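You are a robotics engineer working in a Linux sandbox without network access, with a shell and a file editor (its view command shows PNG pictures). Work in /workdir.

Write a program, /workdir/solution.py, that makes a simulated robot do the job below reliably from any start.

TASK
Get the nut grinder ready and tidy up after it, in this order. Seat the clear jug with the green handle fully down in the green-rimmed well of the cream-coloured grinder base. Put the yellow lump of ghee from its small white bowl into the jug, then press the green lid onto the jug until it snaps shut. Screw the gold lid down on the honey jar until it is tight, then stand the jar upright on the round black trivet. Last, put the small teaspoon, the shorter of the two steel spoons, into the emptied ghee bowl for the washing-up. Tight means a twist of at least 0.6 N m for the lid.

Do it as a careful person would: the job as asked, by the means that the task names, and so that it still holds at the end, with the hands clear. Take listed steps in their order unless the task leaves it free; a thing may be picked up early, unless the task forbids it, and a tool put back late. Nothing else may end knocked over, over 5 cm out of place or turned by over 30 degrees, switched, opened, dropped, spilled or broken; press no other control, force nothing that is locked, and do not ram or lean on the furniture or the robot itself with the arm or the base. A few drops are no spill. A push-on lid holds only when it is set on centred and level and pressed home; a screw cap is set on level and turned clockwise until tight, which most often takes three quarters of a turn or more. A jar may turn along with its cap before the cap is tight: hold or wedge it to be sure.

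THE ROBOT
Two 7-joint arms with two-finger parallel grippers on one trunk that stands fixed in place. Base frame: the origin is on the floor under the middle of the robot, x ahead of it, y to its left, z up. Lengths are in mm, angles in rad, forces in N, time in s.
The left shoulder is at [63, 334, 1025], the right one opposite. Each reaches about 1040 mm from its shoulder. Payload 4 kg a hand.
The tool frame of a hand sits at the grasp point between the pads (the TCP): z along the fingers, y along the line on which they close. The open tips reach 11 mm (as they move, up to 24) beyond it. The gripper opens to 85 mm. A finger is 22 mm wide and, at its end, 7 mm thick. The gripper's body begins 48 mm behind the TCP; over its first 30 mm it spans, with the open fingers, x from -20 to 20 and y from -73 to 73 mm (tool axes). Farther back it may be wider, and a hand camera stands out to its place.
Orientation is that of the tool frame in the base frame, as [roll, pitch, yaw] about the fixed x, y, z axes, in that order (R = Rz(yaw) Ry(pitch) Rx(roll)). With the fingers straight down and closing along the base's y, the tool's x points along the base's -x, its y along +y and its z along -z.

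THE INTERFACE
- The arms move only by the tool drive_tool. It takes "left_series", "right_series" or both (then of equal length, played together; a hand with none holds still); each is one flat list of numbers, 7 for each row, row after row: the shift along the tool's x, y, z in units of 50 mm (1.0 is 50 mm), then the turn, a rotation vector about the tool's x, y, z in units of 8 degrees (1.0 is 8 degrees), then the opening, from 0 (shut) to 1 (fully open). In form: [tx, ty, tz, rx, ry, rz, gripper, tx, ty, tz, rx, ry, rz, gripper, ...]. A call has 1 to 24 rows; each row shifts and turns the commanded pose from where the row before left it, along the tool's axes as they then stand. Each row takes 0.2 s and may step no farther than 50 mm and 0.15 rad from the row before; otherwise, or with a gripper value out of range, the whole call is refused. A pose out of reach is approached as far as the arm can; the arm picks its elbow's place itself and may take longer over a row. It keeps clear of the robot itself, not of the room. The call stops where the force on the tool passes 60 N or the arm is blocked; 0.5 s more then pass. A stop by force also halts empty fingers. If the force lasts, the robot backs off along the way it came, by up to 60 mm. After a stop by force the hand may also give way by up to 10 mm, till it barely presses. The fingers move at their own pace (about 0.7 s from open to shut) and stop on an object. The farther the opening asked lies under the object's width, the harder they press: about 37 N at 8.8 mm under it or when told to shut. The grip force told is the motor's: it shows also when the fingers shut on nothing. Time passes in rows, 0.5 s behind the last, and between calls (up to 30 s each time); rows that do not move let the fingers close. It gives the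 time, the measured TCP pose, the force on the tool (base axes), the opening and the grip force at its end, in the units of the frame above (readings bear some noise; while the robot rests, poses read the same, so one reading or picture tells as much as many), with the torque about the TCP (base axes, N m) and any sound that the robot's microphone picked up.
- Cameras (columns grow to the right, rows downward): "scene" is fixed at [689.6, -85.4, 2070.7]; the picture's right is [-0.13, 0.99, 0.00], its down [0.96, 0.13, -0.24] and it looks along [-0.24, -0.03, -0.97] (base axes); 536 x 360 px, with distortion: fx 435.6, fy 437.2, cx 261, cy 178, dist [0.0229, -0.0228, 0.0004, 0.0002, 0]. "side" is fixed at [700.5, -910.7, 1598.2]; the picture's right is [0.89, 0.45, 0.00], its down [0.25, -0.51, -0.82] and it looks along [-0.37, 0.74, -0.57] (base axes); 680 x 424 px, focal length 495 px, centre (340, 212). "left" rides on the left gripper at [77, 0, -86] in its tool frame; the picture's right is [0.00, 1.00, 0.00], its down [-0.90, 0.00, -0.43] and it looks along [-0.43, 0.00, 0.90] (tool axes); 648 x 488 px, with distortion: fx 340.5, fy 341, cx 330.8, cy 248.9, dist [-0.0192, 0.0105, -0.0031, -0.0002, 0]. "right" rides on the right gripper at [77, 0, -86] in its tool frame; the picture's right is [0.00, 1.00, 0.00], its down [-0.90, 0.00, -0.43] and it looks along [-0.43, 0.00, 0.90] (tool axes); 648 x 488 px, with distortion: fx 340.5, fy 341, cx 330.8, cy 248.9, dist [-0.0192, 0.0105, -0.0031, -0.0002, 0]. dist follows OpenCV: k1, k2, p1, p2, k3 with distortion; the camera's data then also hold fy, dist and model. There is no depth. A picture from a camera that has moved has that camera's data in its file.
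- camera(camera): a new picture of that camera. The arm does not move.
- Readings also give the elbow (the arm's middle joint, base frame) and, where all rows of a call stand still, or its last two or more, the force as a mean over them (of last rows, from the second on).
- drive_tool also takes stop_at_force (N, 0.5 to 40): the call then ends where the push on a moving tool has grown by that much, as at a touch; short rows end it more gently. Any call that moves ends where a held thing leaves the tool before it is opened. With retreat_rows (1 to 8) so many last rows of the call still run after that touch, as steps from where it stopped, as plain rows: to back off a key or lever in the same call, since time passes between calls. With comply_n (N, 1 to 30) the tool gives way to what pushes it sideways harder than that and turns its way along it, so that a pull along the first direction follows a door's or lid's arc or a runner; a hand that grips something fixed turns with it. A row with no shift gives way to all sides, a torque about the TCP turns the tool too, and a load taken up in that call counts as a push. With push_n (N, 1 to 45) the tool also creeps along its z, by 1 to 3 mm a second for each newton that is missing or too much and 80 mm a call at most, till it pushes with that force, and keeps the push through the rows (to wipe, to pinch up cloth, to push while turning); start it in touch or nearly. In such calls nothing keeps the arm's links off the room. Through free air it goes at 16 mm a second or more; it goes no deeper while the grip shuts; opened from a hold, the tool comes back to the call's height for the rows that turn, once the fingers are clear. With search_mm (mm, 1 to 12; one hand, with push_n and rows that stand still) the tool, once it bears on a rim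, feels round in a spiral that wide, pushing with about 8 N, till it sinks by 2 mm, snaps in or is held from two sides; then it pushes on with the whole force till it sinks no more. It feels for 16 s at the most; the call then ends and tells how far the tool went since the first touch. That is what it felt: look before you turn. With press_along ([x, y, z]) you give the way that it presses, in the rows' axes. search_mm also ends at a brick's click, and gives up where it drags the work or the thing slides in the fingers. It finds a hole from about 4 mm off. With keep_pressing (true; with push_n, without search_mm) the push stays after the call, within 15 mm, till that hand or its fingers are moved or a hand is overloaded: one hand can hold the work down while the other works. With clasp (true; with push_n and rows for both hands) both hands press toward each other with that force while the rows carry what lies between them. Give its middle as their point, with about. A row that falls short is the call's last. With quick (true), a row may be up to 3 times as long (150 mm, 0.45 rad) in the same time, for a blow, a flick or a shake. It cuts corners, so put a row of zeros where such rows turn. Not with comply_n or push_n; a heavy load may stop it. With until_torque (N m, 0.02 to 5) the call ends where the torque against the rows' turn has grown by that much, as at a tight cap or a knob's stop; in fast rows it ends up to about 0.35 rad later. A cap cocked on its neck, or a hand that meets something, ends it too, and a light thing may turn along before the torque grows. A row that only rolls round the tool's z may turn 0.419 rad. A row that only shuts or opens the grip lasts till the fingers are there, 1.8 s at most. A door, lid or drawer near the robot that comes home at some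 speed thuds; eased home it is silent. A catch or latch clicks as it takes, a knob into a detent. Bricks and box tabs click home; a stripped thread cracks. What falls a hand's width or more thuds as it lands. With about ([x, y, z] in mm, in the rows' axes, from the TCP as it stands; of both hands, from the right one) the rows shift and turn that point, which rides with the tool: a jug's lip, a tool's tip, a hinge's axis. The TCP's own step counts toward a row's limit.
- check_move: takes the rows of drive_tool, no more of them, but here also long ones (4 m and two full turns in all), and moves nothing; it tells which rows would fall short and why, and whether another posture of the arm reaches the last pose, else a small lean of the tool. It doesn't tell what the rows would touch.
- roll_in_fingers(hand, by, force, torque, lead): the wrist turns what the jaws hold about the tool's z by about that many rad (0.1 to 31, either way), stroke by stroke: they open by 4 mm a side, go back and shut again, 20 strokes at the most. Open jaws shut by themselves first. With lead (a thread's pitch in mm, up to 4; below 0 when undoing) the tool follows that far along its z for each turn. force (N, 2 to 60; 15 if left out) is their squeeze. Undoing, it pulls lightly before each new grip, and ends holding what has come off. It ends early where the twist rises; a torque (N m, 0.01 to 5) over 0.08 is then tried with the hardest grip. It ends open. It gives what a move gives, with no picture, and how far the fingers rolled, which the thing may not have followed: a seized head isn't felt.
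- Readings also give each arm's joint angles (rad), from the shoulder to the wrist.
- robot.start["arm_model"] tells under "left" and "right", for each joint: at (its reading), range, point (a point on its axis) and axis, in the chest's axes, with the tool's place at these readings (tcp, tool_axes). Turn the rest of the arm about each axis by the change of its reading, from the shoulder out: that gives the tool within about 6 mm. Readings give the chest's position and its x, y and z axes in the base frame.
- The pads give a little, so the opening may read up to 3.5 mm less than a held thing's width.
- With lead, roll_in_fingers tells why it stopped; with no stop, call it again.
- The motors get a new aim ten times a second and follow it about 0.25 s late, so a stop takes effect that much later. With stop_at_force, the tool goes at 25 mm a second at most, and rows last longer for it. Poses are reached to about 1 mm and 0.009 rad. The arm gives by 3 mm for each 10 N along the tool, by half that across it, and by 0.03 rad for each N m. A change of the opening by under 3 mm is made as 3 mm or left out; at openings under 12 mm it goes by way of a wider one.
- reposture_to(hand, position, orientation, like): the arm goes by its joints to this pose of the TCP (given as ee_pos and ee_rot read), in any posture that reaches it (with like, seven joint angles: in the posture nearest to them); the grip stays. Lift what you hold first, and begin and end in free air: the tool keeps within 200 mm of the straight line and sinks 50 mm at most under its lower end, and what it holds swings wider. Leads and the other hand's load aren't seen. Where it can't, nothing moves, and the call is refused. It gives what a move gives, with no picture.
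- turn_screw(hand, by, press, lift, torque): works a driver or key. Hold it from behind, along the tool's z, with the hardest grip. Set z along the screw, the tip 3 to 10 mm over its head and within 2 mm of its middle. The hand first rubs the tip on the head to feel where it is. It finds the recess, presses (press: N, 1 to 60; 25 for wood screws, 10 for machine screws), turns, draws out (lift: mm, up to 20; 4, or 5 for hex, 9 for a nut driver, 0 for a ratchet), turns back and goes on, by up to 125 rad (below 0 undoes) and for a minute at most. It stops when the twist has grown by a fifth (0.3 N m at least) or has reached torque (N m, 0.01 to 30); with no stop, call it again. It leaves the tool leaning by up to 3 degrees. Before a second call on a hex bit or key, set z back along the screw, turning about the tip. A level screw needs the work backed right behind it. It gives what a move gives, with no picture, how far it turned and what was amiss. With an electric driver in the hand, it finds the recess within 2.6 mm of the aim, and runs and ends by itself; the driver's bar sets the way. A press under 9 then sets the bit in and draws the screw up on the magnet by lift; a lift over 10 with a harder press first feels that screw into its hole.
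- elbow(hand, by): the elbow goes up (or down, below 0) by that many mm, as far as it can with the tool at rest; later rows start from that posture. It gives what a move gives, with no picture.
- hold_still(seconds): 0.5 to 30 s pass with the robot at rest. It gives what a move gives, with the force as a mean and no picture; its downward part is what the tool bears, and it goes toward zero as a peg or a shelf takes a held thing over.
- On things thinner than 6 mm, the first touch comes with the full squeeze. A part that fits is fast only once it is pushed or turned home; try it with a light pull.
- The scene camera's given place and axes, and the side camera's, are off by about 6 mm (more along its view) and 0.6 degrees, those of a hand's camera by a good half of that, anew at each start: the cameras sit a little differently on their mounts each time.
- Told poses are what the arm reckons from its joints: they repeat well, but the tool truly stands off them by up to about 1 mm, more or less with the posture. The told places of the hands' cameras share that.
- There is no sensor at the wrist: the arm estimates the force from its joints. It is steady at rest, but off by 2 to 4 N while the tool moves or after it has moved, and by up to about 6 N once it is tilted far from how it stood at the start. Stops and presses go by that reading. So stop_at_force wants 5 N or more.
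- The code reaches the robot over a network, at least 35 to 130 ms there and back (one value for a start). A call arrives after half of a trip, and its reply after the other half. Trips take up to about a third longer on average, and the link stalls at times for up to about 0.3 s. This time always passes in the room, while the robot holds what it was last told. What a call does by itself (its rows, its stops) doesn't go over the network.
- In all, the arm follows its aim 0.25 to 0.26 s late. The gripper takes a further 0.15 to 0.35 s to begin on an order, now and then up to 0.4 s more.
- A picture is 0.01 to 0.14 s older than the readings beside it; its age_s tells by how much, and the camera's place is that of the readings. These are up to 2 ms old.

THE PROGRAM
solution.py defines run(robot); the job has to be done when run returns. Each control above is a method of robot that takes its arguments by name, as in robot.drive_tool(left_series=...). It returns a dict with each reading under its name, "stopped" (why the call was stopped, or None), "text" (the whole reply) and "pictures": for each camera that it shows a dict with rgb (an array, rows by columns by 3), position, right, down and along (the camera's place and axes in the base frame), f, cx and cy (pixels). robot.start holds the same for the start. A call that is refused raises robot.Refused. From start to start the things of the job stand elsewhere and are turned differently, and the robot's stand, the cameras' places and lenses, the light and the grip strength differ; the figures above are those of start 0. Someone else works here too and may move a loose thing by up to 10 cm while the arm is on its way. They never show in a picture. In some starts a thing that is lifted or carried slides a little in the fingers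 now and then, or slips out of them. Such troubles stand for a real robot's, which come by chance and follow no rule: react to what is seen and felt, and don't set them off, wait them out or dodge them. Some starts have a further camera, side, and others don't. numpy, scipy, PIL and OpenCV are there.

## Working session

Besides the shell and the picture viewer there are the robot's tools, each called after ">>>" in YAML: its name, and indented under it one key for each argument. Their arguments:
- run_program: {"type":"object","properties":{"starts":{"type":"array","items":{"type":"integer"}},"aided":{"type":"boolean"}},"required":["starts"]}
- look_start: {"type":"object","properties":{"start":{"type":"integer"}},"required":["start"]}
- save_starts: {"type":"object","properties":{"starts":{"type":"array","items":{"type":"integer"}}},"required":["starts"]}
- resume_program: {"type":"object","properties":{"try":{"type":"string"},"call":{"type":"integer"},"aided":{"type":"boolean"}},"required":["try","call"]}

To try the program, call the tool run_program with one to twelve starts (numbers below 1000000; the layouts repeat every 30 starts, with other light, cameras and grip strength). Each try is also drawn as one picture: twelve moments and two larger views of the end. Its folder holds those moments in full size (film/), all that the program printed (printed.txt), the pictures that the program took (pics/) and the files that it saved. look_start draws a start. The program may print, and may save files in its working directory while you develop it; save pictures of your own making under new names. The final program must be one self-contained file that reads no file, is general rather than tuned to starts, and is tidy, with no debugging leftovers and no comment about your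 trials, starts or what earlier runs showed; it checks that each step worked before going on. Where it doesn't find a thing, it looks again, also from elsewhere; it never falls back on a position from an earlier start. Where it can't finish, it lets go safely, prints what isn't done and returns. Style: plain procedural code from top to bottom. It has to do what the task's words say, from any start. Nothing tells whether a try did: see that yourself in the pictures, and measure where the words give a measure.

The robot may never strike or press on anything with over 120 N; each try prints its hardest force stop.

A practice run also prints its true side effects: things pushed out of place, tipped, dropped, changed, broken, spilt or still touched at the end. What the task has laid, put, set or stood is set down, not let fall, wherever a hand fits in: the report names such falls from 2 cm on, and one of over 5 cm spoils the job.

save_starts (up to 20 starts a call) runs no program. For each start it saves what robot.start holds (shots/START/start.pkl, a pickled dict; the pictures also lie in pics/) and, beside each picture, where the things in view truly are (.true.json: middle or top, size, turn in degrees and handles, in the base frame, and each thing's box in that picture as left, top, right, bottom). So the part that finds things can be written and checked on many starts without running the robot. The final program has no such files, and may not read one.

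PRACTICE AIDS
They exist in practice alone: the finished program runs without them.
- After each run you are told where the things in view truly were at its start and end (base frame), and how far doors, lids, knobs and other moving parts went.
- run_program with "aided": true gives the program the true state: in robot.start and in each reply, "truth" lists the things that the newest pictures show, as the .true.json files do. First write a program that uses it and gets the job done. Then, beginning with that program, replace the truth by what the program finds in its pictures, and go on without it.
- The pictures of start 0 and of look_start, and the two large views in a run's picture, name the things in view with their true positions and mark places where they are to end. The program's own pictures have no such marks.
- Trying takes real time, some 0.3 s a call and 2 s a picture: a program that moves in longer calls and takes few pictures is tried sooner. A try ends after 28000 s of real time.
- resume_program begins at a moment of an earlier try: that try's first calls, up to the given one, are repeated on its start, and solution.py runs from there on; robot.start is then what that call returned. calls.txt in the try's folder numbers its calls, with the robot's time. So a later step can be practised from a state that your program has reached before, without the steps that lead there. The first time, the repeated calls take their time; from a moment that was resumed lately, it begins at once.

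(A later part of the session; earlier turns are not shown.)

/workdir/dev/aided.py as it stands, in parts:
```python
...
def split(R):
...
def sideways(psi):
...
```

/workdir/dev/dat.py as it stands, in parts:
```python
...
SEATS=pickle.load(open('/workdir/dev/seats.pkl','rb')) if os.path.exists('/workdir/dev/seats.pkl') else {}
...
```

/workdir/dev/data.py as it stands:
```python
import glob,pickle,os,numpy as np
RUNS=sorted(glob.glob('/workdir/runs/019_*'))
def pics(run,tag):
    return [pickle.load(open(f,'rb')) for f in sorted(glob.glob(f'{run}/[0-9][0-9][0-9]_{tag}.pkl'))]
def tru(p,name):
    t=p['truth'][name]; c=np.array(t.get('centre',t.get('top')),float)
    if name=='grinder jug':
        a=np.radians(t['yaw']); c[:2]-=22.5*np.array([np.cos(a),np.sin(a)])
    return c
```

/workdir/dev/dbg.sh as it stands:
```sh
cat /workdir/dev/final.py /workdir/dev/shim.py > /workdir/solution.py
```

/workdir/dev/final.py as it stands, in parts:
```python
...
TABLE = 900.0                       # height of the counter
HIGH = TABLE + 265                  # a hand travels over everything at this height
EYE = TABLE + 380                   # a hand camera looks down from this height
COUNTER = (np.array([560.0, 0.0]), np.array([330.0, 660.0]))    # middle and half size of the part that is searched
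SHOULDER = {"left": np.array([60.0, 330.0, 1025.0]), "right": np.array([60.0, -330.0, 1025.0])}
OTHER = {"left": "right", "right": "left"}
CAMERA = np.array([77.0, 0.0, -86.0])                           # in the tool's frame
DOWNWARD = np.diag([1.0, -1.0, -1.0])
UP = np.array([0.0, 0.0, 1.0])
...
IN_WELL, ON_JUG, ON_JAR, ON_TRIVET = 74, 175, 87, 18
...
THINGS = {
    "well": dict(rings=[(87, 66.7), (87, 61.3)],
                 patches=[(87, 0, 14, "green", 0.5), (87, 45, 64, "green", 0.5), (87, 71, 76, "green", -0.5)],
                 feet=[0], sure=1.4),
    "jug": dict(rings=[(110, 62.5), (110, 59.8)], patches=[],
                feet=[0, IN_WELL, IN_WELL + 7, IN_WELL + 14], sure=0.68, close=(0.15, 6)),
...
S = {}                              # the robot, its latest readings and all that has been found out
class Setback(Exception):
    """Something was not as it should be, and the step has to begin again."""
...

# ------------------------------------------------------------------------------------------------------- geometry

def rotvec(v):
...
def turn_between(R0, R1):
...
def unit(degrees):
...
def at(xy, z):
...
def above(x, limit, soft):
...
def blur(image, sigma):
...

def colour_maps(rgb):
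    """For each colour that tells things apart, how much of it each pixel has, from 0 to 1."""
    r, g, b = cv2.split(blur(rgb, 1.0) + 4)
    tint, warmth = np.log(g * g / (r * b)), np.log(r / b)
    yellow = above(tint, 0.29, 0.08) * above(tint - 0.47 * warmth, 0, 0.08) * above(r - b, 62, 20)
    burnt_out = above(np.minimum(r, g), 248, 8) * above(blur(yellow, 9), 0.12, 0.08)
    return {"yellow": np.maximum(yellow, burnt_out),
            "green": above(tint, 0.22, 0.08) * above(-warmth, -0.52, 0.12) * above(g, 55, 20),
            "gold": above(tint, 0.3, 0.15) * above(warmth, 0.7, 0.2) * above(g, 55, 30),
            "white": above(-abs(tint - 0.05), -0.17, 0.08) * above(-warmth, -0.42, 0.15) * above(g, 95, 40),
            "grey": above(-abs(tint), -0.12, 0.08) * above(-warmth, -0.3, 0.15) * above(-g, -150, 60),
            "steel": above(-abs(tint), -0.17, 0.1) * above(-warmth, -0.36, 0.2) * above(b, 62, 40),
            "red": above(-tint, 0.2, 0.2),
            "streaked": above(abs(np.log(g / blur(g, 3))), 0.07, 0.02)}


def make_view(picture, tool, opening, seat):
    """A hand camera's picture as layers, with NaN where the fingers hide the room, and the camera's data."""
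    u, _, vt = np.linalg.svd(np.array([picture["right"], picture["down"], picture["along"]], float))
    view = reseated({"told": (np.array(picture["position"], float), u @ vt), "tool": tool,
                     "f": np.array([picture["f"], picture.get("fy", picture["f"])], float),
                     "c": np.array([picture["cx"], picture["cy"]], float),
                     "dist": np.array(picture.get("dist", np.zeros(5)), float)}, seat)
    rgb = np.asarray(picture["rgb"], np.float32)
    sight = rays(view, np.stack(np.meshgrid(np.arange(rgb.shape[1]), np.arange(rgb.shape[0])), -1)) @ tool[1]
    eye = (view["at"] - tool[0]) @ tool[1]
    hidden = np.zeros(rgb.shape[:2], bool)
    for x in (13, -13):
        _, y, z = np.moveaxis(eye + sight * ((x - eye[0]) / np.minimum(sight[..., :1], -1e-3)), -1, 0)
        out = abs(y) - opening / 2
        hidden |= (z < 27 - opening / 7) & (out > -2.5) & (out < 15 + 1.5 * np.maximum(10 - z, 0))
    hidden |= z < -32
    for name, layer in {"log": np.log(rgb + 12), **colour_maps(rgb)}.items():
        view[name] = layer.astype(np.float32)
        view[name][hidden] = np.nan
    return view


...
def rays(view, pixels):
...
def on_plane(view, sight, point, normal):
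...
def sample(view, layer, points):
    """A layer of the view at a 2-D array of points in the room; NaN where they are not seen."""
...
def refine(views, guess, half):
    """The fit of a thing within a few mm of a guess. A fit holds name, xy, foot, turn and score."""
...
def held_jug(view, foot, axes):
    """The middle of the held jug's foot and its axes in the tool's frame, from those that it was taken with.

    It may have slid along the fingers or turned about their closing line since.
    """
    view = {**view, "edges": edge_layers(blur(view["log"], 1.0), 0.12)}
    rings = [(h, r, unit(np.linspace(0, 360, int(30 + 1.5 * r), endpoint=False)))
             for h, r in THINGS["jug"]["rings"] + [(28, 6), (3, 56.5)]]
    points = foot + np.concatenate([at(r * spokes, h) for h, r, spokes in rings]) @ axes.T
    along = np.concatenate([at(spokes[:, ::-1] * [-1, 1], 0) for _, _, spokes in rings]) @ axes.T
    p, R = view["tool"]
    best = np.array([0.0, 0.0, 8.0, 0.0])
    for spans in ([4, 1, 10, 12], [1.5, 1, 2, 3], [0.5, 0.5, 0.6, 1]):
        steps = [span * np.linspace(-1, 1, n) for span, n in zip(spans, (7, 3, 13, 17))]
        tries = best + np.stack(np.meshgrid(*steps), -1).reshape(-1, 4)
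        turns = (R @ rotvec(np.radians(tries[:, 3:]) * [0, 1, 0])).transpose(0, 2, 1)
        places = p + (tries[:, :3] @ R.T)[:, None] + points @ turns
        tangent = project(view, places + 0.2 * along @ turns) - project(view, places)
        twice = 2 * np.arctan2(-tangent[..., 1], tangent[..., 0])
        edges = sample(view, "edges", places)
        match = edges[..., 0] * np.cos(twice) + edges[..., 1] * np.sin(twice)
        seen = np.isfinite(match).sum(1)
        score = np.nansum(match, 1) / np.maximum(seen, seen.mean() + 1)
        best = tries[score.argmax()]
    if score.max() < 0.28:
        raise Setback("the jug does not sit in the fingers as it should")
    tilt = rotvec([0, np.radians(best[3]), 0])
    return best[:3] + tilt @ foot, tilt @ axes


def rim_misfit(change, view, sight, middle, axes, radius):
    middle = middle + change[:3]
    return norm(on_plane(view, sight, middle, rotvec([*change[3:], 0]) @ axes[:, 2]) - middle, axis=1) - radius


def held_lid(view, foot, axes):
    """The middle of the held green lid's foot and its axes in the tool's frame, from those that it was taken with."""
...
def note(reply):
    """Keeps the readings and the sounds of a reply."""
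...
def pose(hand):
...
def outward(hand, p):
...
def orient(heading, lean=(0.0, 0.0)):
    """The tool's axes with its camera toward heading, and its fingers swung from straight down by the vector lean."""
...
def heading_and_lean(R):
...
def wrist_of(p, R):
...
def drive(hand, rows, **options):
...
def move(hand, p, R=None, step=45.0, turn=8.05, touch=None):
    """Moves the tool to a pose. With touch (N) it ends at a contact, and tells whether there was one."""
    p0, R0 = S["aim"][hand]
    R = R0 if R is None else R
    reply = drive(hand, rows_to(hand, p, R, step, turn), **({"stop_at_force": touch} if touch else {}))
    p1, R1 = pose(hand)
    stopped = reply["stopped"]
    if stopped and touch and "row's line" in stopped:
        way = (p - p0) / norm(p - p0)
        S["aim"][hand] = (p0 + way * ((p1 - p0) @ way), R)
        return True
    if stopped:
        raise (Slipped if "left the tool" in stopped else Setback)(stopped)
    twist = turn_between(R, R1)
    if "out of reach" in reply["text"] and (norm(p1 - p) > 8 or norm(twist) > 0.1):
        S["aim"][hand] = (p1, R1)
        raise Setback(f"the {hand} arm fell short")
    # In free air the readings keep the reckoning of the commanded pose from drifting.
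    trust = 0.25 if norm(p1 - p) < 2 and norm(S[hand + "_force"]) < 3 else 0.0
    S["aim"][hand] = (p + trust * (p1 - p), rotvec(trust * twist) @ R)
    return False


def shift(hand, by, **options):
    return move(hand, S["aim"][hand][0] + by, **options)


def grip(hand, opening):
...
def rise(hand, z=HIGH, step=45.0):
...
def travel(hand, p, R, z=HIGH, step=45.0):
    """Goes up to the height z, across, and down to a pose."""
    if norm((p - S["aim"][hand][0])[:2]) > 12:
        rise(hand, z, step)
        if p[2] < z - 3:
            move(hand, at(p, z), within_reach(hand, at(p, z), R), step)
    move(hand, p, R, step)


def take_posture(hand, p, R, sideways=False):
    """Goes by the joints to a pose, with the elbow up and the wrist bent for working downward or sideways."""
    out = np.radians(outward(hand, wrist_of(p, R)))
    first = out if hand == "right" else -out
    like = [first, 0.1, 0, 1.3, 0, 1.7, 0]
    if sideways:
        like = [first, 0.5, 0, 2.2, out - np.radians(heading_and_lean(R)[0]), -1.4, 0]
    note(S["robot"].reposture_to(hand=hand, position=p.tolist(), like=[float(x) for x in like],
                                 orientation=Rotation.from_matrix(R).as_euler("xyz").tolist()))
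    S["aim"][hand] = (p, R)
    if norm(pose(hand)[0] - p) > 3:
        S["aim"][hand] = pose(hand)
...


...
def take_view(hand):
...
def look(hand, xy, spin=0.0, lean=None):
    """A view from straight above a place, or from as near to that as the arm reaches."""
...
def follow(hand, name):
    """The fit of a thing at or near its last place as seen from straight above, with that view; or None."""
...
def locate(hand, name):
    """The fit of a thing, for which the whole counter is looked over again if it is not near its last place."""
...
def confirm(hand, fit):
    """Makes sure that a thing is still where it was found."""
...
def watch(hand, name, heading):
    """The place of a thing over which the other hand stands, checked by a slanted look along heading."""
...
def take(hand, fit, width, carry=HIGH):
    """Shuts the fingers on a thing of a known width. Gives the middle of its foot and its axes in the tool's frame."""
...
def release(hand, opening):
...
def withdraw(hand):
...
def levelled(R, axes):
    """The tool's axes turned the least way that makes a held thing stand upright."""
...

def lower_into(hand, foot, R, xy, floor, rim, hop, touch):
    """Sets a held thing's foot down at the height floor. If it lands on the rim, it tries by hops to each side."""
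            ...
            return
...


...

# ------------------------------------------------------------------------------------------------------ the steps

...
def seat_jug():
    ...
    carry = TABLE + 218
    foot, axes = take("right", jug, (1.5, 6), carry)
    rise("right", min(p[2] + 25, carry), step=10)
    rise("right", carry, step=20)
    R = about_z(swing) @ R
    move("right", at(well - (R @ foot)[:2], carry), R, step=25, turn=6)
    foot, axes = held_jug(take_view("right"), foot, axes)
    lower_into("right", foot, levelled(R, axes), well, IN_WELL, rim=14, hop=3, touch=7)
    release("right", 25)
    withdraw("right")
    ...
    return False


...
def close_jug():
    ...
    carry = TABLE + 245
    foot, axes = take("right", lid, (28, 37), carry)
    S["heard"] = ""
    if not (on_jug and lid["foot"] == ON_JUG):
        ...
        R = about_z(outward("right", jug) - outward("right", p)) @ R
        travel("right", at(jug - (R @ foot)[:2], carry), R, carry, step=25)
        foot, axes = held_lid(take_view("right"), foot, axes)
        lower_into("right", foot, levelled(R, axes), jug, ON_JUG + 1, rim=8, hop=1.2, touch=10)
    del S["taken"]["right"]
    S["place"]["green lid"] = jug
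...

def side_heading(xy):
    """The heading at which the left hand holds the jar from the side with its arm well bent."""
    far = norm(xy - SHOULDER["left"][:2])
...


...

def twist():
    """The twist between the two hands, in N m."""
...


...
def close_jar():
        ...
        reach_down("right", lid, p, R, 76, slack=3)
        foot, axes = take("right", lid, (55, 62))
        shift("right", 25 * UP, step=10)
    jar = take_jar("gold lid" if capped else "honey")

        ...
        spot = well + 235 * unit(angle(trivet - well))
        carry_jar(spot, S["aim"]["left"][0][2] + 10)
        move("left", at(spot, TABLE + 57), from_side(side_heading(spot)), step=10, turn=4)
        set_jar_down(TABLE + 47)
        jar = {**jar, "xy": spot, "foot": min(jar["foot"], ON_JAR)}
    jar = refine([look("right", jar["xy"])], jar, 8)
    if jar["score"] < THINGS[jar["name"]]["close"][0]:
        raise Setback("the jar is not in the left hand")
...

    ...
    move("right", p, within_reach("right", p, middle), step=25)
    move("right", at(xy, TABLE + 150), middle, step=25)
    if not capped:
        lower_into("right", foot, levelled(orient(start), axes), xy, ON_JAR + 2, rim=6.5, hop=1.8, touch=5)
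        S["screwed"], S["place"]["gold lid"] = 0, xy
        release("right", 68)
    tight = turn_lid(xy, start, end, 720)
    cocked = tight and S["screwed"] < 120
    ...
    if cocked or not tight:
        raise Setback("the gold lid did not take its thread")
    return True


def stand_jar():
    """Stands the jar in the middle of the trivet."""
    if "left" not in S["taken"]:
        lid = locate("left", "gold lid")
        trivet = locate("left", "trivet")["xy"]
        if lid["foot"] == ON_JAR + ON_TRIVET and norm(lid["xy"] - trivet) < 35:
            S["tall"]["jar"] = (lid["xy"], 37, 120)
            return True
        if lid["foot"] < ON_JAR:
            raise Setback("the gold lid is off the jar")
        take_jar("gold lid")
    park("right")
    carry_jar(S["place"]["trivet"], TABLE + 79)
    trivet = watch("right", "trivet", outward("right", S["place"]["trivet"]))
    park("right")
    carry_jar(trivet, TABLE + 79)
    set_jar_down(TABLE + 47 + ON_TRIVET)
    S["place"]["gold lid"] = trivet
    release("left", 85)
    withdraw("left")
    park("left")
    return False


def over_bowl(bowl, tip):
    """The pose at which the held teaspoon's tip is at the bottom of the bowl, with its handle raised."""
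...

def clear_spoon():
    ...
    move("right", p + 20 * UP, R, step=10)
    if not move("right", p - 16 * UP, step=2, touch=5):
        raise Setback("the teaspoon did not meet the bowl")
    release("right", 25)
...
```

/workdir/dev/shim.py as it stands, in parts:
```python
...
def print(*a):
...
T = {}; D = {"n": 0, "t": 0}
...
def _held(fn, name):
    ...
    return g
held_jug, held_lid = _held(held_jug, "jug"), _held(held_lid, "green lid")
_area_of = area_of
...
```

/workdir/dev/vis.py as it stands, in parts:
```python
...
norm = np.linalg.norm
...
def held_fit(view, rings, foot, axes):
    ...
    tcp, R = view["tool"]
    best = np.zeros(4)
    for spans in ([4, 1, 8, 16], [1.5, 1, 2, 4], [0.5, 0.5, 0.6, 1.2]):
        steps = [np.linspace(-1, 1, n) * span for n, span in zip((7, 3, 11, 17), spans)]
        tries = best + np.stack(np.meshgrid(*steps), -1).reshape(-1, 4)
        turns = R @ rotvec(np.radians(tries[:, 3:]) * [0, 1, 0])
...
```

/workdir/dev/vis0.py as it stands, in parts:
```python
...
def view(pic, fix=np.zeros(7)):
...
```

View /workdir/m0.png

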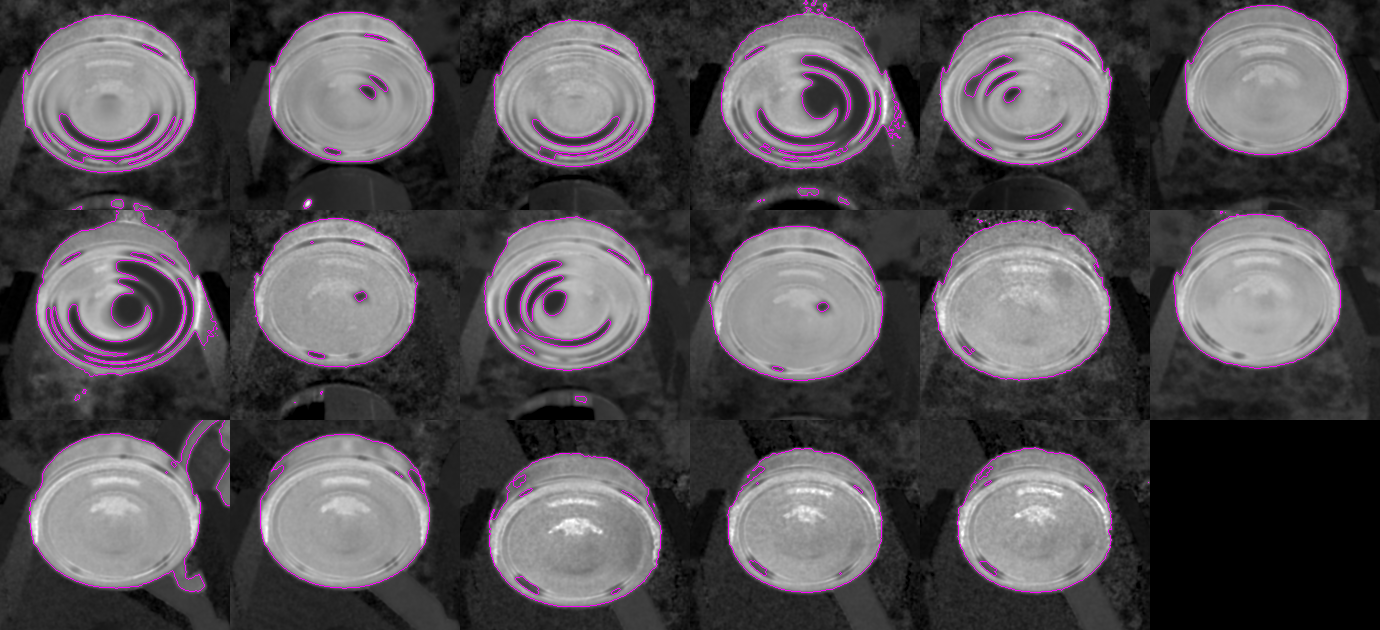

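```bash
cd /workdir/dev; cat > h5.py <<'E'
import pickle,glob,numpy as np,cv2,sys,os
sys.path.insert(0,'/workdir/dev')
from dat import save,u8,SEATS,heat
from final import *
np.set_printoptions(suppress=True,precision=1,linewidth=200)
L=pickle.load(open('goldheld.pkl','rb'))
def misfit(change, view, sight, foot, axes, rings):
    up = rotvec([*change[3:], 0]) @ axes[:, 2]
    middles = [foot + change[:3] + height * up for height, _ in rings]
    return np.min([norm(on_plane(view, sight, middle, up) - middle, axis=1) - radius for middle, (_, radius) in zip(middles, rings)], 0)
def outline(d,v,th=0.33):
    r,g,b=cv2.split(blur(np.asarray(d['rgb'],np.float32),1.0)+4); tint=np.log(g*g/(r*b)); warm=np.log(r/b)
    m=((tint>th)&(warm>0.55)).astype(np.uint8)
    cs,_=cv2.findContours(m,cv2.RETR_EXTERNAL,cv2.CHAIN_APPROX_NONE)
    c=max(cs,key=cv2.contourArea)[:,0].astype(float)
    return rays(v,c)
V=[]
for f,d,seat,c in L:
    v=make_view(d,d['pose'],d['width'],seat); V.append((f,v,outline(d,v),c,d))
def fit(v,s,rings):
    p,R=v['tool']; foot=p+R@[0,0,20.8]; axes=R@DOWNWARD; x=np.zeros(5)
    for sc in (3,0.4):
        r=least_squares(misfit,x,loss='cauchy',f_scale=sc,x_scale=[1,1,1,.02,.02],args=(v,s,foot,axes,rings)); x=r.x
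    up=rotvec([*x[3:],0])@axes[:,2]
    return R.T@(foot+x[:3]+7*up-p), np.degrees((R.T@up)[:2]), np.mean(abs(r.fun)<0.7)
if __name__=='__main__':
  for rings in ([(0,29.5),(6,29.6),(13,28.8)],[(0,29.5),(6,29.8),(11,29.8),(13.5,28.4)]):
    E=[]
    for f,v,s,c,d in V:
        m,t,q=fit(v,s,rings); E.append([*(m-c),*t,q])
    E=np.array(E); print(rings); print(np.round(E.mean(0),2).tolist(),np.round(E.std(0),2).tolist())
  for (f,*_,c,d),e in zip(V,E): print(f,c,e)
E
python h5.py
```

```text
[(0, 29.5), (6, 29.6), (13, 28.8)]
[-1.34, 0.2, 0.98, -0.49, -0.02, 0.83] [0.86, 0.66, 1.04, 0.96, 0.99, 0.06]
[(0, 29.5), (6, 29.8), (11, 29.8), (13.5, 28.4)]
[-1.68, 0.22, 1.53, -0.02, 0.0, 0.85] [0.88, 0.67, 1.03, 1.03, 1.07, 0.06]
019_start102/039_lid_grip.pkl [-0.7 -0.  14. ] [-1.4  0.4  0.6  0.2  0.6  0.9]
019_start102/040_lid_up.pkl [-1.1  0.2 13.3] [-1.6 -0.1  2.1  1.   0.2  0.9]
019_start102/041_lid_wait.pkl [-0.7  0.2 14. ] [-2.1 -0.3  1.  -0.5 -0.3  0.8]
019_start102/045_both_r.pkl [-1.5 -1.1 12.4] [-1.9  0.5  1.8 -1.3  1.   0.9]
019_start104/039_lid_grip.pkl [ 0.2  0.  14.3] [-2.5  0.3  2.3  1.3 -0.5  0.9]
019_start104/040_lid_up.pkl [ 0.3 -0.5 14.3] [-2.7  0.5  2.5  1.  -1.8  1. ]
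019_start104/041_lid_wait.pkl [-0.3 -0.3 13.1] [-2.2  0.5  2.5  0.1 -0.2  0.9]
019_start104/046_both_r.pkl [-0.8 -0.2 13.8] [-2.5  0.9  2.6 -1.1  1.1  0.9]
019_start105/046_lid_grip.pkl [ 0.2  0.4 13.1] [-1.7 -0.1  1.9  0.4  0.2  0.9]
019_start105/047_lid_up.pkl [-0.  -0.1 13.4] [-2.4  0.2  2.5  0.9  0.1  0.9]
019_start105/048_lid_wait.pkl [ 0.4  0.2 13.1] [-2.8  0.2  2.   0.2  0.6  0.8]
019_start105/052_both_r.pkl [-0.  -0.2 12.1] [-2.6  0.6  2.7 -0.2  0.8  0.9]
019_start107/039_lid_grip.pkl [ 0.1  0.7 12.9] [-0.6  1.2  0.7  0.5  2.2  0.9]
019_start107/040_lid_up.pkl [ 0.5  0.7 12.9] [-1.4  1.3  1.1  0.6  2.1  0.7]
019_start107/041_lid_wait.pkl [ 0.2 -0.6 13.2] [-0.8  2.1  1.1 -1.  -0.   0.8]
019_start107/046_both_r.pkl [-0.  -0.2 12. ] [-1.8  1.5  2.8 -0.4  1.4  0.9]
019_start108/039_lid_grip.pkl [ 0.  -0.1 13.8] [-0.9 -0.1  0.7 -0.7 -0.   0.8]
019_start108/040_lid_up.pkl [ 0.1 -0.7 13.8] [-1.3  0.4  1.4 -0.  -0.2  0.9]
019_start108/041_lid_wait.pkl [-0.4 -0.3 13.4] [-1.   0.   1.1 -0.7 -0.8  0.8]
019_start108/045_both_r.pkl [-0.2  0.3 13.6] [-1.9 -0.5  1.3 -0.6  0.4  0.9]
019_start109/046_lid_grip.pkl [-0.4  0.6 13.9] [-1.  -0.7  1.1 -0.5 -1.1  0.9]
019_start109/047_lid_up.pkl [-0.5  0.2 13.4] [-1.7 -0.   1.9 -0.3 -0.4  0.9]
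019_start109/048_lid_wait.pkl [-0.7 -0.1 13.1] [-1.4 -0.3  1.6 -0.2 -0.5  0.8]
019_start109/053_both_r.pkl [-0.5  0.3 13.1] [-2.1  0.1  2.5 -0.5  0.3  0.9]
019_start110/046_lid_grip.pkl [-0.6 -0.6 14.1] [ 0.3  1.8 -2.5 -0.4  3.7  0.8]
019_start110/047_lid_up.pkl [-0.7  0.3 13.5] [-0.2  0.7 -0.8  0.8  4.2  0.7]
019_start110/048_lid_wait.pkl [-0.4  0.8 13.4] [-1.4 -0.6  0.3 -1.6 -0.1  0.8]
019_start110/053_both_r.pkl [ 0.3  0.1 12.9] [-2.9 -0.2  0.8 -0.9  0.8  0.9]
019_start111/039_lid_grip.pkl [ 0.2  0.5 13.9] [-0.   0.1  0.8  0.1 -0.4  0.9]
019_start111/040_lid_up.pkl [ 0.7  0.  13.7] [-1.4  0.2  1.1  0.1 -1.2  0.9]
019_start111/041_lid_wait.pkl [ 0.2 -0.1 13.7] [-0.9 -0.2  1.8 -0.5 -2.1  0.9]
019_start111/046_both_r.pkl [ 0.6  0.1 13.1] [-1.5  0.1  2.3 -0.5 -0.   0.9]
019_start112/039_lid_grip.pkl [ 0.   0.8 13.4] [-0.5 -1.3 -0.1  0.5 -0.5  0.9]
019_start112/040_lid_up.pkl [-0.1  0.9 13.5] [-1.4 -1.2  1.1  1.3  0.8  0.9]
019_start112/041_lid_wait.pkl [ 0.2 -0.5 12.9] [-1.9 -0.4  0.2 -0.9 -0.6  0.8]
019_start112/045_both_r.pkl [ 0.3 -0.7 13.1] [-2.3  0.4  1.5  0.1  0.   0.9]
019_start117/039_lid_grip.pkl [ 0.1  0.1 14. ] [-1.   0.1  0.4 -0.3 -1.3  0.9]
019_start117/040_lid_up.pkl [ 0.5  0.1 13.9] [-1.8 -0.   1.2 -0.4 -1.5  0.9]
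019_start117/041_lid_wait.pkl [ 0.3 -0.2 13.3] [-1.7  0.4  1.8 -0.4 -1.6  0.9]
019_start117/045_both_r.pkl [-0.5 -0.4 13.1] [-1.5  0.6  1.2 -2.9  0.4  0.9]
019_start119/039_lid_grip.pkl [ 0.4  0.2 13.8] [ 0.  -0.2  0.2 -0.8 -0.2  0.8]
019_start119/040_lid_up.pkl [ 0.4 -0.  13.9] [-0.8  0.1  1.1  0.2 -0.8  0.8]
019_start119/041_lid_wait.pkl [-0.1 -0.3 13.5] [-0.2  0.3  0.8 -1.3 -0.6  0.8]
019_start119/046_both_r.pkl [ 0.7  0.1 14. ] [-1.2  0.3  0.9 -1.5  1.2  0.9]
019_start125/039_lid_grip.pkl [-0.2 -0.3 14.5] [-0.2  0.4 -0.4  0.4 -0.5  0.8]
019_start125/040_lid_up.pkl [-0.1  0.4 13.5] [-0.8 -0.8  1.7  1.3 -1.2  0.8]
019_start125/041_lid_wait.pkl [-0.8 -0.4 14.5] [-0.3  0.7 -0.5 -1.5 -0.2  0.7]
019_start125/046_both_r.pkl [-0.7 -0.  13.7] [-1.4  0.4  2.3  0.7  0.6  0.9]
021_start0/041_follow.pkl [ 0.5 -0.1 13.8] [-1.2  0.6  1.9 -0.1 -0.3  0.9]
021_start0/042_confirm.pkl [ 1.1 -1.  13.9] [-1.7  1.3  1.6 -0.3 -0.3  0.9]
021_start0/043_confirm.pkl [ 1.  -1.  13.9] [-1.7  1.3  1.6 -0.1 -0.3  0.9]
021_start0/044_confirm.pkl [ 1.1 -1.  13.9] [-1.7  1.4  1.7 -0.1 -0.2  0.9]
021_start0/045_confirm.pkl [ 1.1 -1.  13.9] [-1.7  1.4  1.8 -0.1 -0.2  0.9]
021_start0/046_look.pkl [ 0.7 -0.7 13.3] [-1.7  1.   2.5 -0.1  0.2  0.8]
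021_start105/037_follow.pkl [-0.1  0.5  3.3] [-2.1 -0.5  2.4 -0.8  0.4  0.8]
021_start105/038_confirm.pkl [0.7 0.  3.1] [-2.8 -0.   2.3 -0.9  0.2  0.8]
021_start105/039_confirm.pkl [0.7 0.  3.2] [-2.7 -0.   2.3 -0.6  0.2  0.8]
021_start105/040_confirm.pkl [0.7 0.  3.2] [-2.8 -0.   2.4 -0.6  0.4  0.8]
021_start105/041_confirm.pkl [ 0.8 -0.   3.2] [-2.9  0.   2.5 -0.2  0.4  0.7]
021_start105/042_look.pkl [0.7 0.  3.2] [-2.9  0.   2.3 -0.6  0.3  0.8]
021_start105/048_follow.pkl [-3.8  0.6 14.5] [-2.9 -0.4  3.1  2.2 -0.8  0.8]
021_start105/049_confirm.pkl [-4.   0.3 14.8] [-3.  -0.4  2.8  2.2 -0.9  0.8]
021_start105/050_confirm.pkl [-4.1  0.4 14.9] [-3.  -0.4  2.6  2.3 -0.6  0.8]
021_start105/051_confirm.pkl [-4.1  0.4 14.9] [-3.1 -0.4  2.8  2.2 -0.8  0.8]
021_start105/052_confirm.pkl [-3.9  0.4 14.9] [-3.  -0.4  2.8  2.3 -0.6  0.8]
021_start105/053_look.pkl [-3.9  0.2 14.9] [-2.7 -0.3  2.8  2.3 -0.7  0.8]
```

```bash
cd /workdir/dev; cat > h6.py <<'E'
from h5 import *
V=[x for x in V if 'grip' not in x[0] and 'confirm' not in x[0]]
for rings in ([(0,29.1),(6,29.2),(13,28.4)],[(0,29.0),(10,29.2),(13,28.3)],[(0,29.2),(11,29.2),(13,28.2)],[(0.5,29.2),(12.5,28.8)],[(0,29.0),(12.5,28.9)],[(0,29.1),(6,29.1),(12,29.1)]):
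    E=[]
    for f,v,s,c,d in V:
        m,t,q=fit(v,s,rings); E.append([*(m-c),*t,q])
    E=np.array(E); print(rings); print(np.round(E.mean(0),2).tolist(),np.round(E.std(0),2).tolist())
E
python h6.py
```

```text
[(0, 29.1), (6, 29.2), (13, 28.4)]
[-0.37, 0.2, -0.19, -0.76, 0.08, 0.83] [0.66, 0.61, 0.8, 0.9, 1.06, 0.06]
[(0, 29.0), (10, 29.2), (13, 28.3)]
[-0.21, 0.2, -0.38, -0.64, 0.05, 0.86] [0.68, 0.61, 0.85, 0.98, 1.02, 0.06]
[(0, 29.2), (11, 29.2), (13, 28.2)]
[-0.61, 0.2, -0.04, -0.34, 0.04, 0.85] [0.68, 0.61, 0.83, 0.95, 1.04, 0.06]
[(0.5, 29.2), (12.5, 28.8)]
[-0.59, 0.21, 0.33, 0.49, 0.09, 0.85] [0.68, 0.61, 0.83, 0.95, 1.03, 0.06]
[(0, 29.0), (12.5, 28.9)]
[-0.65, 0.21, 0.49, 0.52, 0.06, 0.86] [0.7, 0.6, 0.85, 0.96, 1.0, 0.06]
[(0, 29.1), (6, 29.1), (12, 29.1)]
[-0.85, 0.2, 0.58, 1.08, 0.03, 0.86] [0.72, 0.6, 0.89, 0.99, 0.99, 0.06]
```

```bash
cd /workdir/dev; cp final.py final_v1.py; cat > ed1.py <<'E'
s=open('final.py').read()
def rep(a,b,n=1):
    global s
    assert s.count(a)==n,(s.count(a),a)
    s=s.replace(a,b)
def between(a,b,new):
    global s
    i=s.index(a); j=s.index(b,i)
    s=s[:i]+new+s[j:]
rep('''            "red": above(-tint, 0.2, 0.2),
''','''            "red": above(-tint, 0.2, 0.2),
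''')
rep('''    r, g, b = cv2.split(blur(rgb, 1.0) + 4)
    tint, warmth = np.log(g * g / (r * b)), np.log(r / b)
''','''    r, g, b = cv2.split(blur(rgb, 1.0) + 4)
    tint, warmth = hues(rgb)
''')
rep('''def colour_maps(rgb):''','''def hues(rgb):
    """How far each pixel leans to green, and how far from blue to red, whatever its brightness."""
    r, g, b = cv2.split(blur(rgb, 1.0) + 4)
    return np.log(g * g / (r * b)), np.log(r / b)


def colour_maps(rgb):''')
rep('''    rgb = np.asarray(picture["rgb"], np.float32)
''','''    rgb = view["rgb"] = np.asarray(picture["rgb"], np.float32)
''')
rep('''    best = np.array([0.0, 0.0, 8.0, 0.0])
    for spans in ([4, 1, 10, 12], [1.5, 1, 2, 3], [0.5, 0.5, 0.6, 1]):
        steps = [span * np.linspace(-1, 1, n) for span, n in zip(spans, (7, 3, 13, 17))]
''','''    best = np.zeros(4)
    for spans in ([4, 1, 16, 15], [1.5, 1, 2, 3], [0.5, 0.5, 0.6, 1]):
        steps = [span * np.linspace(-1, 1, n) for span, n in zip(spans, (7, 3, 21, 21))]
''')
between('def rim_misfit(','# ------------------------------------------------------------------------------------'+'-'*21+' moving','''def outline_misfit(change, view, sight, foot, axes, rings):
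    up = rotvec([*change[3:], 0]) @ axes[:, 2]
    middles = [(foot + change[:3] + height * up, radius) for height, radius in rings]
    return np.min([norm(on_plane(view, sight, middle, up) - middle, axis=1) - radius for middle, radius in middles], 0)


def fit_outline(view, sight, foot, axes, rings, scale):
    """The foot and axes of a round thing whose outline lies on lines of sight, and how many of those agree."""
    fit = least_squares(outline_misfit, np.zeros(5), args=(view, sight, foot, axes, rings), loss="cauchy",
                        f_scale=scale, x_scale=[1, 1, 1, 0.02, 0.02])
    return foot + fit.x[:3], rotvec([*fit.x[3:], 0]) @ axes, (abs(fit.fun) < 1).sum()


def held_green_lid(view, foot, axes):
    """The middle of the held green lid's foot and its axes in the tool's frame, from those that it was taken with."""
    height, radius = rim = THINGS["green lid"]["rings"][0]
    p, R = view["tool"]
    foot, axes = p + R @ foot, R @ axes
    rows = np.arange(180)
    for reach in (18, 6, 3):
        spokes = at(unit(2.0 * rows), 0)[:, None] @ axes.T
        points = foot + height * axes[:, 2] + spokes * np.arange(radius - reach, radius + reach, 0.25)[:, None]
        tone = cv2.GaussianBlur(np.exp(sample(view, "log", points)), (7, 3), 1.2)
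        slope = np.nan_to_num(norm(np.gradient(tone, axis=1), axis=-1))
        edge = slope.argmax(1)
        good = (sample(view, "green", points - 2.5 * spokes)[rows, edge] > 0.5) & (slope[rows, edge] > 2)
        if good.sum() < 40:
            raise Setback("the green lid does not sit in the fingers as it should")
        foot, axes, _ = fit_outline(view, points[rows, edge][good] - view["at"], foot, axes, [rim], reach / 10)
    return R.T @ (foot - p), R.T @ axes


def held_gold_lid(view, foot, axes):
    """The middle of the held gold lid's foot and its axes in the tool's frame, from those that it was taken with."""
    tint, warmth = hues(view["rgb"])
    outlines, _ = cv2.findContours(((tint > 0.33) & (warmth > 0.55)).astype(np.uint8), cv2.RETR_EXTERNAL,
                                   cv2.CHAIN_APPROX_NONE)
    p, R = view["tool"]
    foot, axes, agreeing = p + R @ foot, R @ axes, 0
    for scale in (3, 0.4) if outlines else ():
        sight = rays(view, max(outlines, key=cv2.contourArea)[:, 0])
        foot, axes, agreeing = fit_outline(view, sight, foot, axes, [(0, 29), (10, 29.1), (13, 28.3)], scale)
    if agreeing < 200 or norm(foot - p) > 40:
        raise Setback("the gold lid does not sit in the fingers as it should")
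    return R.T @ (foot - p), R.T @ axes


''')
rep('''    R = R0 if R is None else R
    reply = drive(''','''    R = R0 if R is None else R
    force = np.array(S[hand + "_force"])
    reply = drive(''')
between('''    twist = turn_between(R, R1)
''','def shift(','''    gap, twist = norm(p1 - p), turn_between(R, R1)
    if "out of reach" in reply["text"] and (gap > 8 or norm(twist) > 0.1):
        S["aim"][hand] = (p1, R1)
        raise Setback(f"the {hand} arm fell short")
    # In free air the readings keep the reckoning of the commanded pose from drifting.
    if norm(p - p0) > 40 and (gap > 2.5 or norm(twist) > 0.02):
        S["aim"][hand] = (p1, R1)
        if gap > 40 or norm(S[hand + "_force"] - force) > 15:
            raise Setback(f"the {hand} hand met something")
        return move(hand, p, R, step, turn, touch)
    trust = 0.25 if gap < 2 and norm(S[hand + "_force"]) < 3 else 0.0
    S["aim"][hand] = (p + trust * (p1 - p), rotvec(trust * twist) @ R)
    return False


''')
rep('''    """Goes up to the height z, across, and down to a pose."""
''','''    """Goes up to the height z, across, and warily down to a pose."""
''')
rep('''    move(hand, p, R, step)


def take_posture''','''    if move(hand, p, R, 20, touch=12):
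        raise Setback(f"something is in the way of the {hand} hand")


def side_heading(xy):
    """The heading at which the left hand holds a thing from the side with its arm well bent."""
    far = norm(xy[:2] - SHOULDER["left"][:2])
    return outward("left", xy) - np.degrees(np.arccos(np.clip((far ** 2 + 291 ** 2 - 305 ** 2) / (2 * far * 291), -1, 1)))


def from_side(heading):
    return orient(heading, 70 * unit(heading))


def is_sideways(hand):
    return S[hand + "_joint angles"][5] < 0


def take_posture''')
between('def take_posture(','# -'+'-'*103+' looking','''def take_posture(hand, R, sideways=False):
    """Turns the parked hand by the arm's joints, with the elbow up and the wrist bent to work downward or sideways."""
    p = PARKED[hand]
    out = np.radians(outward(hand, wrist_of(p, R)))
    first = out if hand == "right" else -out
    like = [first, 0.1, 0, 1.3, 0, 1.7, 0]
    if sideways:
        like = [first, 0.5, 0, 2.2, out - np.radians(heading_and_lean(R)[0]), -1.4, 0]
    note(S["robot"].reposture_to(hand=hand, position=p.tolist(), like=[float(x) for x in like],
                                 orientation=Rotation.from_matrix(R).as_euler("xyz").tolist()))
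    S["aim"][hand] = (p, R)
    if norm(pose(hand)[0] - p) > 3:
        S["aim"][hand] = pose(hand)
        raise Setback(f"the {hand} arm did not get into its posture")


def park(hand):
    """Takes the hand out to its side, and leaves the arm in its plain posture."""
    p = PARKED[hand]
    R = orient(outward(hand, p))
    rise(hand)
    if norm(S["aim"][hand][0] - p) > 5:
        move(hand, p, from_side(side_heading(p)) if is_sideways(hand) else R)
    if is_sideways(hand) or abs(S[hand + "_joint angles"][2]) > 0.6:
        take_posture(hand, R)


''')
rep('''OTHER = {''','''PARKED = {"left": np.array([350.0, 460.0, 1200.0]), "right": np.array([350.0, -460.0, 1200.0])}
OTHER = {''')
between('def lower_into(','# -'+'-'*101+' the steps','''def lower_into(hand, held, grasp, xy, floor, rim, hop, touch):
    """Sets a held thing's foot down at the height floor. If it lands on the rim, it tries by hops to each side.

    Before each try, held tells from a picture how the thing sits in the fingers.
    """
    for offset in [(0, 0), *hop * unit(np.arange(0, 360, 60)), *2 * hop * unit(np.arange(15, 360, 45))]:
        foot, axes = held(take_view(hand), *grasp)
        R = levelled(S["aim"][hand][1], axes)
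        p = at(xy + offset, TABLE + floor) - R @ foot
        move(hand, p + (rim + 8) * UP, R, step=10)
        if not move(hand, p - 12 * UP, step=2, touch=touch):
            raise Setback("there is nothing underneath to set it on")
        if pose(hand)[0][2] < p[2] + 0.55 * rim:
            return
        move(hand, p + (rim + 8) * UP, step=10)
    raise Setback("it does not go in")


def put_back(hand):
    """Sets down what a hand holds where it was taken from."""
    if hand in S["taken"] and S[hand + "_finger_force"] > 1 and S[hand + "_grip_width"] > 1.2:
        p, R, opening, carry = S["taken"][hand]
        if norm(pose(hand)[0] - p) > 4:
            travel(hand, p + 20 * UP, R, carry, step=20)
            move(hand, p - 14 * UP, step=2, touch=5)
        grip(hand, opening)
    S["taken"].pop(hand, None)


def recover():
    """Empties the hands and takes them out of the way. The right one first makes room if the left is at the jar."""
    actions = [(withdraw, "right"), (park, "right")] if is_sideways("left") else []
    for action, hand in actions + [(action, hand) for hand in SHOULDER for action in (put_back, withdraw, park)]:
        try:
            action(hand)
        except (Setback, S["robot"].Refused) as trouble:
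            print(f"While clearing the {hand} hand: {trouble}")


''')
rep('''    foot, axes = take("right", jug, (1.5, 6), carry)
''','''    grasp = take("right", jug, (1.5, 6), carry)
''')
rep('''    move("right", at(well - (R @ foot)[:2], carry), R, step=25, turn=6)
    foot, axes = held_jug(take_view("right"), foot, axes)
    lower_into("right", foot, levelled(R, axes), well, IN_WELL, rim=14, hop=3, touch=7)
''','''    move("right", at(well - (R @ grasp[0])[:2], carry), R, step=25, turn=6)
    lower_into("right", held_jug, grasp, well, IN_WELL, rim=14, hop=3, touch=7)
''')
rep('''    foot, axes = take("right", lid, (28, 37), carry)
''','''    grasp = take("right", lid, (28, 37), carry)
''')
rep('''        travel("right", at(jug - (R @ foot)[:2], carry), R, carry, step=25)
        foot, axes = held_lid(take_view("right"), foot, axes)
        lower_into("right", foot, levelled(R, axes), jug, ON_JUG + 1, rim=8, hop=1.2, touch=10)
''','''        rise("right", carry, step=25)
        move("right", at(jug - (R @ grasp[0])[:2], carry), R, step=25)
        lower_into("right", held_green_lid, grasp, jug, ON_JUG + 1, rim=8, hop=1.2, touch=10)
''')
between('''def side_heading(xy):
    """The heading at which the left hand holds the jar''','def twist():','''def reach_for_jar(name):
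    """Brings the open left hand round the jar from the side, while the right camera watches its honey or its lid."""
    xy = locate("right", name)["xy"]
    park("right")
    S["opening"]["left"] = 85
    take_posture("left", from_side(side_heading(PARKED["left"])), sideways=True)
    R = from_side(side_heading(xy))
    move("left", at(xy, HIGH - 25) - 80 * R[:, 2], R, step=25)
    jar = follow("right", name)
    if jar is None or norm(jar["xy"] - xy) > 5:
        raise Setback("the jar is no longer where it was")
    p = at(jar["xy"], TABLE + 47 + (ON_TRIVET if jar["foot"] > ON_JAR else 0))
    for gap, lift in ((80, 90), (80, 0), (40, 0), (0, 0)):
        if move("left", p - gap * R[:, 2] + lift * UP, step=5, touch=9):
            raise Setback("something bars the way to the jar")
        confirm("right", jar)
    return jar


def take_jar(name):
    for _ in range(4):
        try:
            jar = reach_for_jar(name)
        except Setback as trouble:
            print(f"Setback while reaching for the jar: {trouble}")
            park("right")
            withdraw("left")
        else:
            take("left", jar, (64, 72), JAR_CARRY)
            return jar
    raise Setback("the jar cannot be taken")


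def carry_jar(xy):
    """Lifts the jar a little and takes it over a place."""
    p, R = S["aim"]["left"]
    move("left", at(p, JAR_CARRY), step=8)
    move("left", at(xy, JAR_CARRY), from_side(min(heading_and_lean(R)[0], side_heading(xy))), step=18, turn=4)


def set_jar_down(foot):
    p = at(S["aim"]["left"][0], TABLE + foot + 47)
    if not move("left", p - 18 * UP, step=2, touch=6) or pose("left")[0][2] > p[2] + 16:
        raise Setback("the jar does not come to stand where it should")


def let_jar_go():
    release("left", 85)
    withdraw("left")
    park("left")


''')
rep('''EYE = TABLE + 380 ''','''JAR_CARRY = TABLE + 86              # the hand carries the jar at this height
EYE = TABLE + 380 ''')
rep('''        foot, axes = take("right", lid, (55, 62))
''','''        grasp = take("right", lid, (55, 62))
''')
rep('''        carry_jar(spot, S["aim"]["left"][0][2] + 10)
        move("left", at(spot, TABLE + 57), from_side(side_heading(spot)), step=10, turn=4)
        set_jar_down(TABLE + 47)
        jar = {**jar, "xy": spot, "foot": min(jar["foot"], ON_JAR)}
    jar = refine([look("right", jar["xy"])], jar, 8)
''','''        carry_jar(spot)
        move("left", at(spot, JAR_CARRY), from_side(side_heading(spot)), turn=4)
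        set_jar_down(0)
        jar = {**jar, "xy": spot, "foot": min(jar["foot"], ON_JAR)}
    jar = refine([look("right", jar["xy"])], jar, 14)
''')
rep('''    move("right", at(xy, TABLE + 150), middle, step=25)
    if not capped:
        lower_into("right", foot, levelled(orient(start), axes), xy, ON_JAR + 2, rim=6.5, hop=1.8, touch=5)
        S["screwed"], S["place"]["gold lid"] = 0, xy
        release("right", 68)
''','''    move("right", at(xy, TABLE + 150), orient(start), step=25)
    if not capped:
        lower_into("right", held_gold_lid, grasp, xy, ON_JAR + 2, rim=6.5, hop=1.8, touch=5)
        S["screwed"], S["place"]["gold lid"] = 0, xy
        release("right", 68)
        confirm("right", {**jar, "name": "gold lid", "foot": ON_JAR + 2})
''')
rep('''        raise Setback("the gold lid did not take its thread")
    return True
''','''        raise Setback("the gold lid did not take its thread")
    park("right")
    let_jar_go()
    return True
''')
between('def stand_jar():','def over_bowl(','''def stand_jar():
    """Stands the jar in the middle of the trivet."""
    lid = locate("left", "gold lid")
    trivet = locate("left", "trivet")["xy"]
    if lid["foot"] == ON_JAR + ON_TRIVET and norm(lid["xy"] - trivet) < 35:
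        S["tall"]["jar"] = (lid["xy"], 37, 120)
        return True
    if lid["foot"] < ON_JAR:
        raise Setback("the gold lid is off the jar")
    take_jar("gold lid")
    park("right")
    carry_jar(trivet)
    trivet = watch("right", "trivet", outward("right", trivet))
    park("right")
    carry_jar(trivet)
    set_jar_down(ON_TRIVET)
    S["place"]["gold lid"] = trivet
    let_jar_go()
    return False


''')
rep('p - 16 * UP, step=2, touch=5):\n        raise Setback("the teaspoon','p - 25 * UP, step=2, touch=5):\n        raise Setback("the teaspoon')
open('final.py','w').write(s)
h=open('shim.py').read()
h=h.replace('held_jug, held_lid = _held(held_jug, "jug"), _held(held_lid, "green lid")','held_jug, held_green_lid, held_gold_lid = _held(held_jug, "jug"), _held(held_green_lid, "green lid"), _held(held_gold_lid, "gold lid")')
open('shim.py','w').write(h)
E
python ed1.py && python -c "import final" && grep -n "foot, axes\|take_posture" final.py
```

```text
388:def held_jug(view, foot, axes):
418:def outline_misfit(change, view, sight, foot, axes, rings):
424:def fit_outline(view, sight, foot, axes, rings, scale):
426:    fit = least_squares(outline_misfit, np.zeros(5), args=(view, sight, foot, axes, rings), loss="cauchy",
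431:def held_green_lid(view, foot, axes):
435:    foot, axes = p + R @ foot, R @ axes
446:        foot, axes, _ = fit_outline(view, points[rows, edge][good] - view["at"], foot, axes, [rim], reach / 10)
450:def held_gold_lid(view, foot, axes):
456:    foot, axes, agreeing = p + R @ foot, R @ axes, 0
459:        foot, axes, agreeing = fit_outline(view, sight, foot, axes, [(0, 29), (10, 29.1), (13, 28.3)], scale)
604:def take_posture(hand, R, sideways=False):
628:        take_posture(hand, R)
808:        foot, axes = held(take_view(hand), *grasp)
974:    take_posture("left", from_side(side_heading(PARKED["left"])), sideways=True)
1146:    foot, axes = take("right", spoon, (1.5, 14))
```

```bash
cd /workdir/dev; cat > ed.py <<'E'
class Ed:
    def __init__(s,f='/workdir/dev/final.py'): s.f=f; s.s=open(f).read()
    def rep(s,a,b,n=1):
        assert s.s.count(a)==n,(s.s.count(a),a)
        s.s=s.s.replace(a,b)
    def between(s,a,b,new):
        i=s.s.index(a); j=s.s.index(b,i); s.s=s.s[:i]+new+s.s[j:]
    def save(s):
        import ast; ast.parse(s.s); open(s.f,'w').write(s.s)
E
python - <<'E'
from ed import Ed
e=Ed()
e.rep('''def withdraw(hand):
    p, R''','''def withdraw(hand):
    """Backs the hand out along its fingers, having let go of what it is not meant to carry."""
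    if hand not in S["taken"] and S[hand + "_finger_force"] > 1:
        grip(hand, min(S[hand + "_grip_width"] + 12, 85))
    p, R''')
e.save()
E
sh dbg.sh; cat > /workdir/sm.sh <<'E'
# short summary of a run log
for d in "$@"; do echo "#### $d"; grep -E "=====|Setback|While|HELD|AREA|Not done|All done|heard|left the tool|Traceback" $d/log.txt | cut -c1-190; done
E
```

```text
(no output)
```

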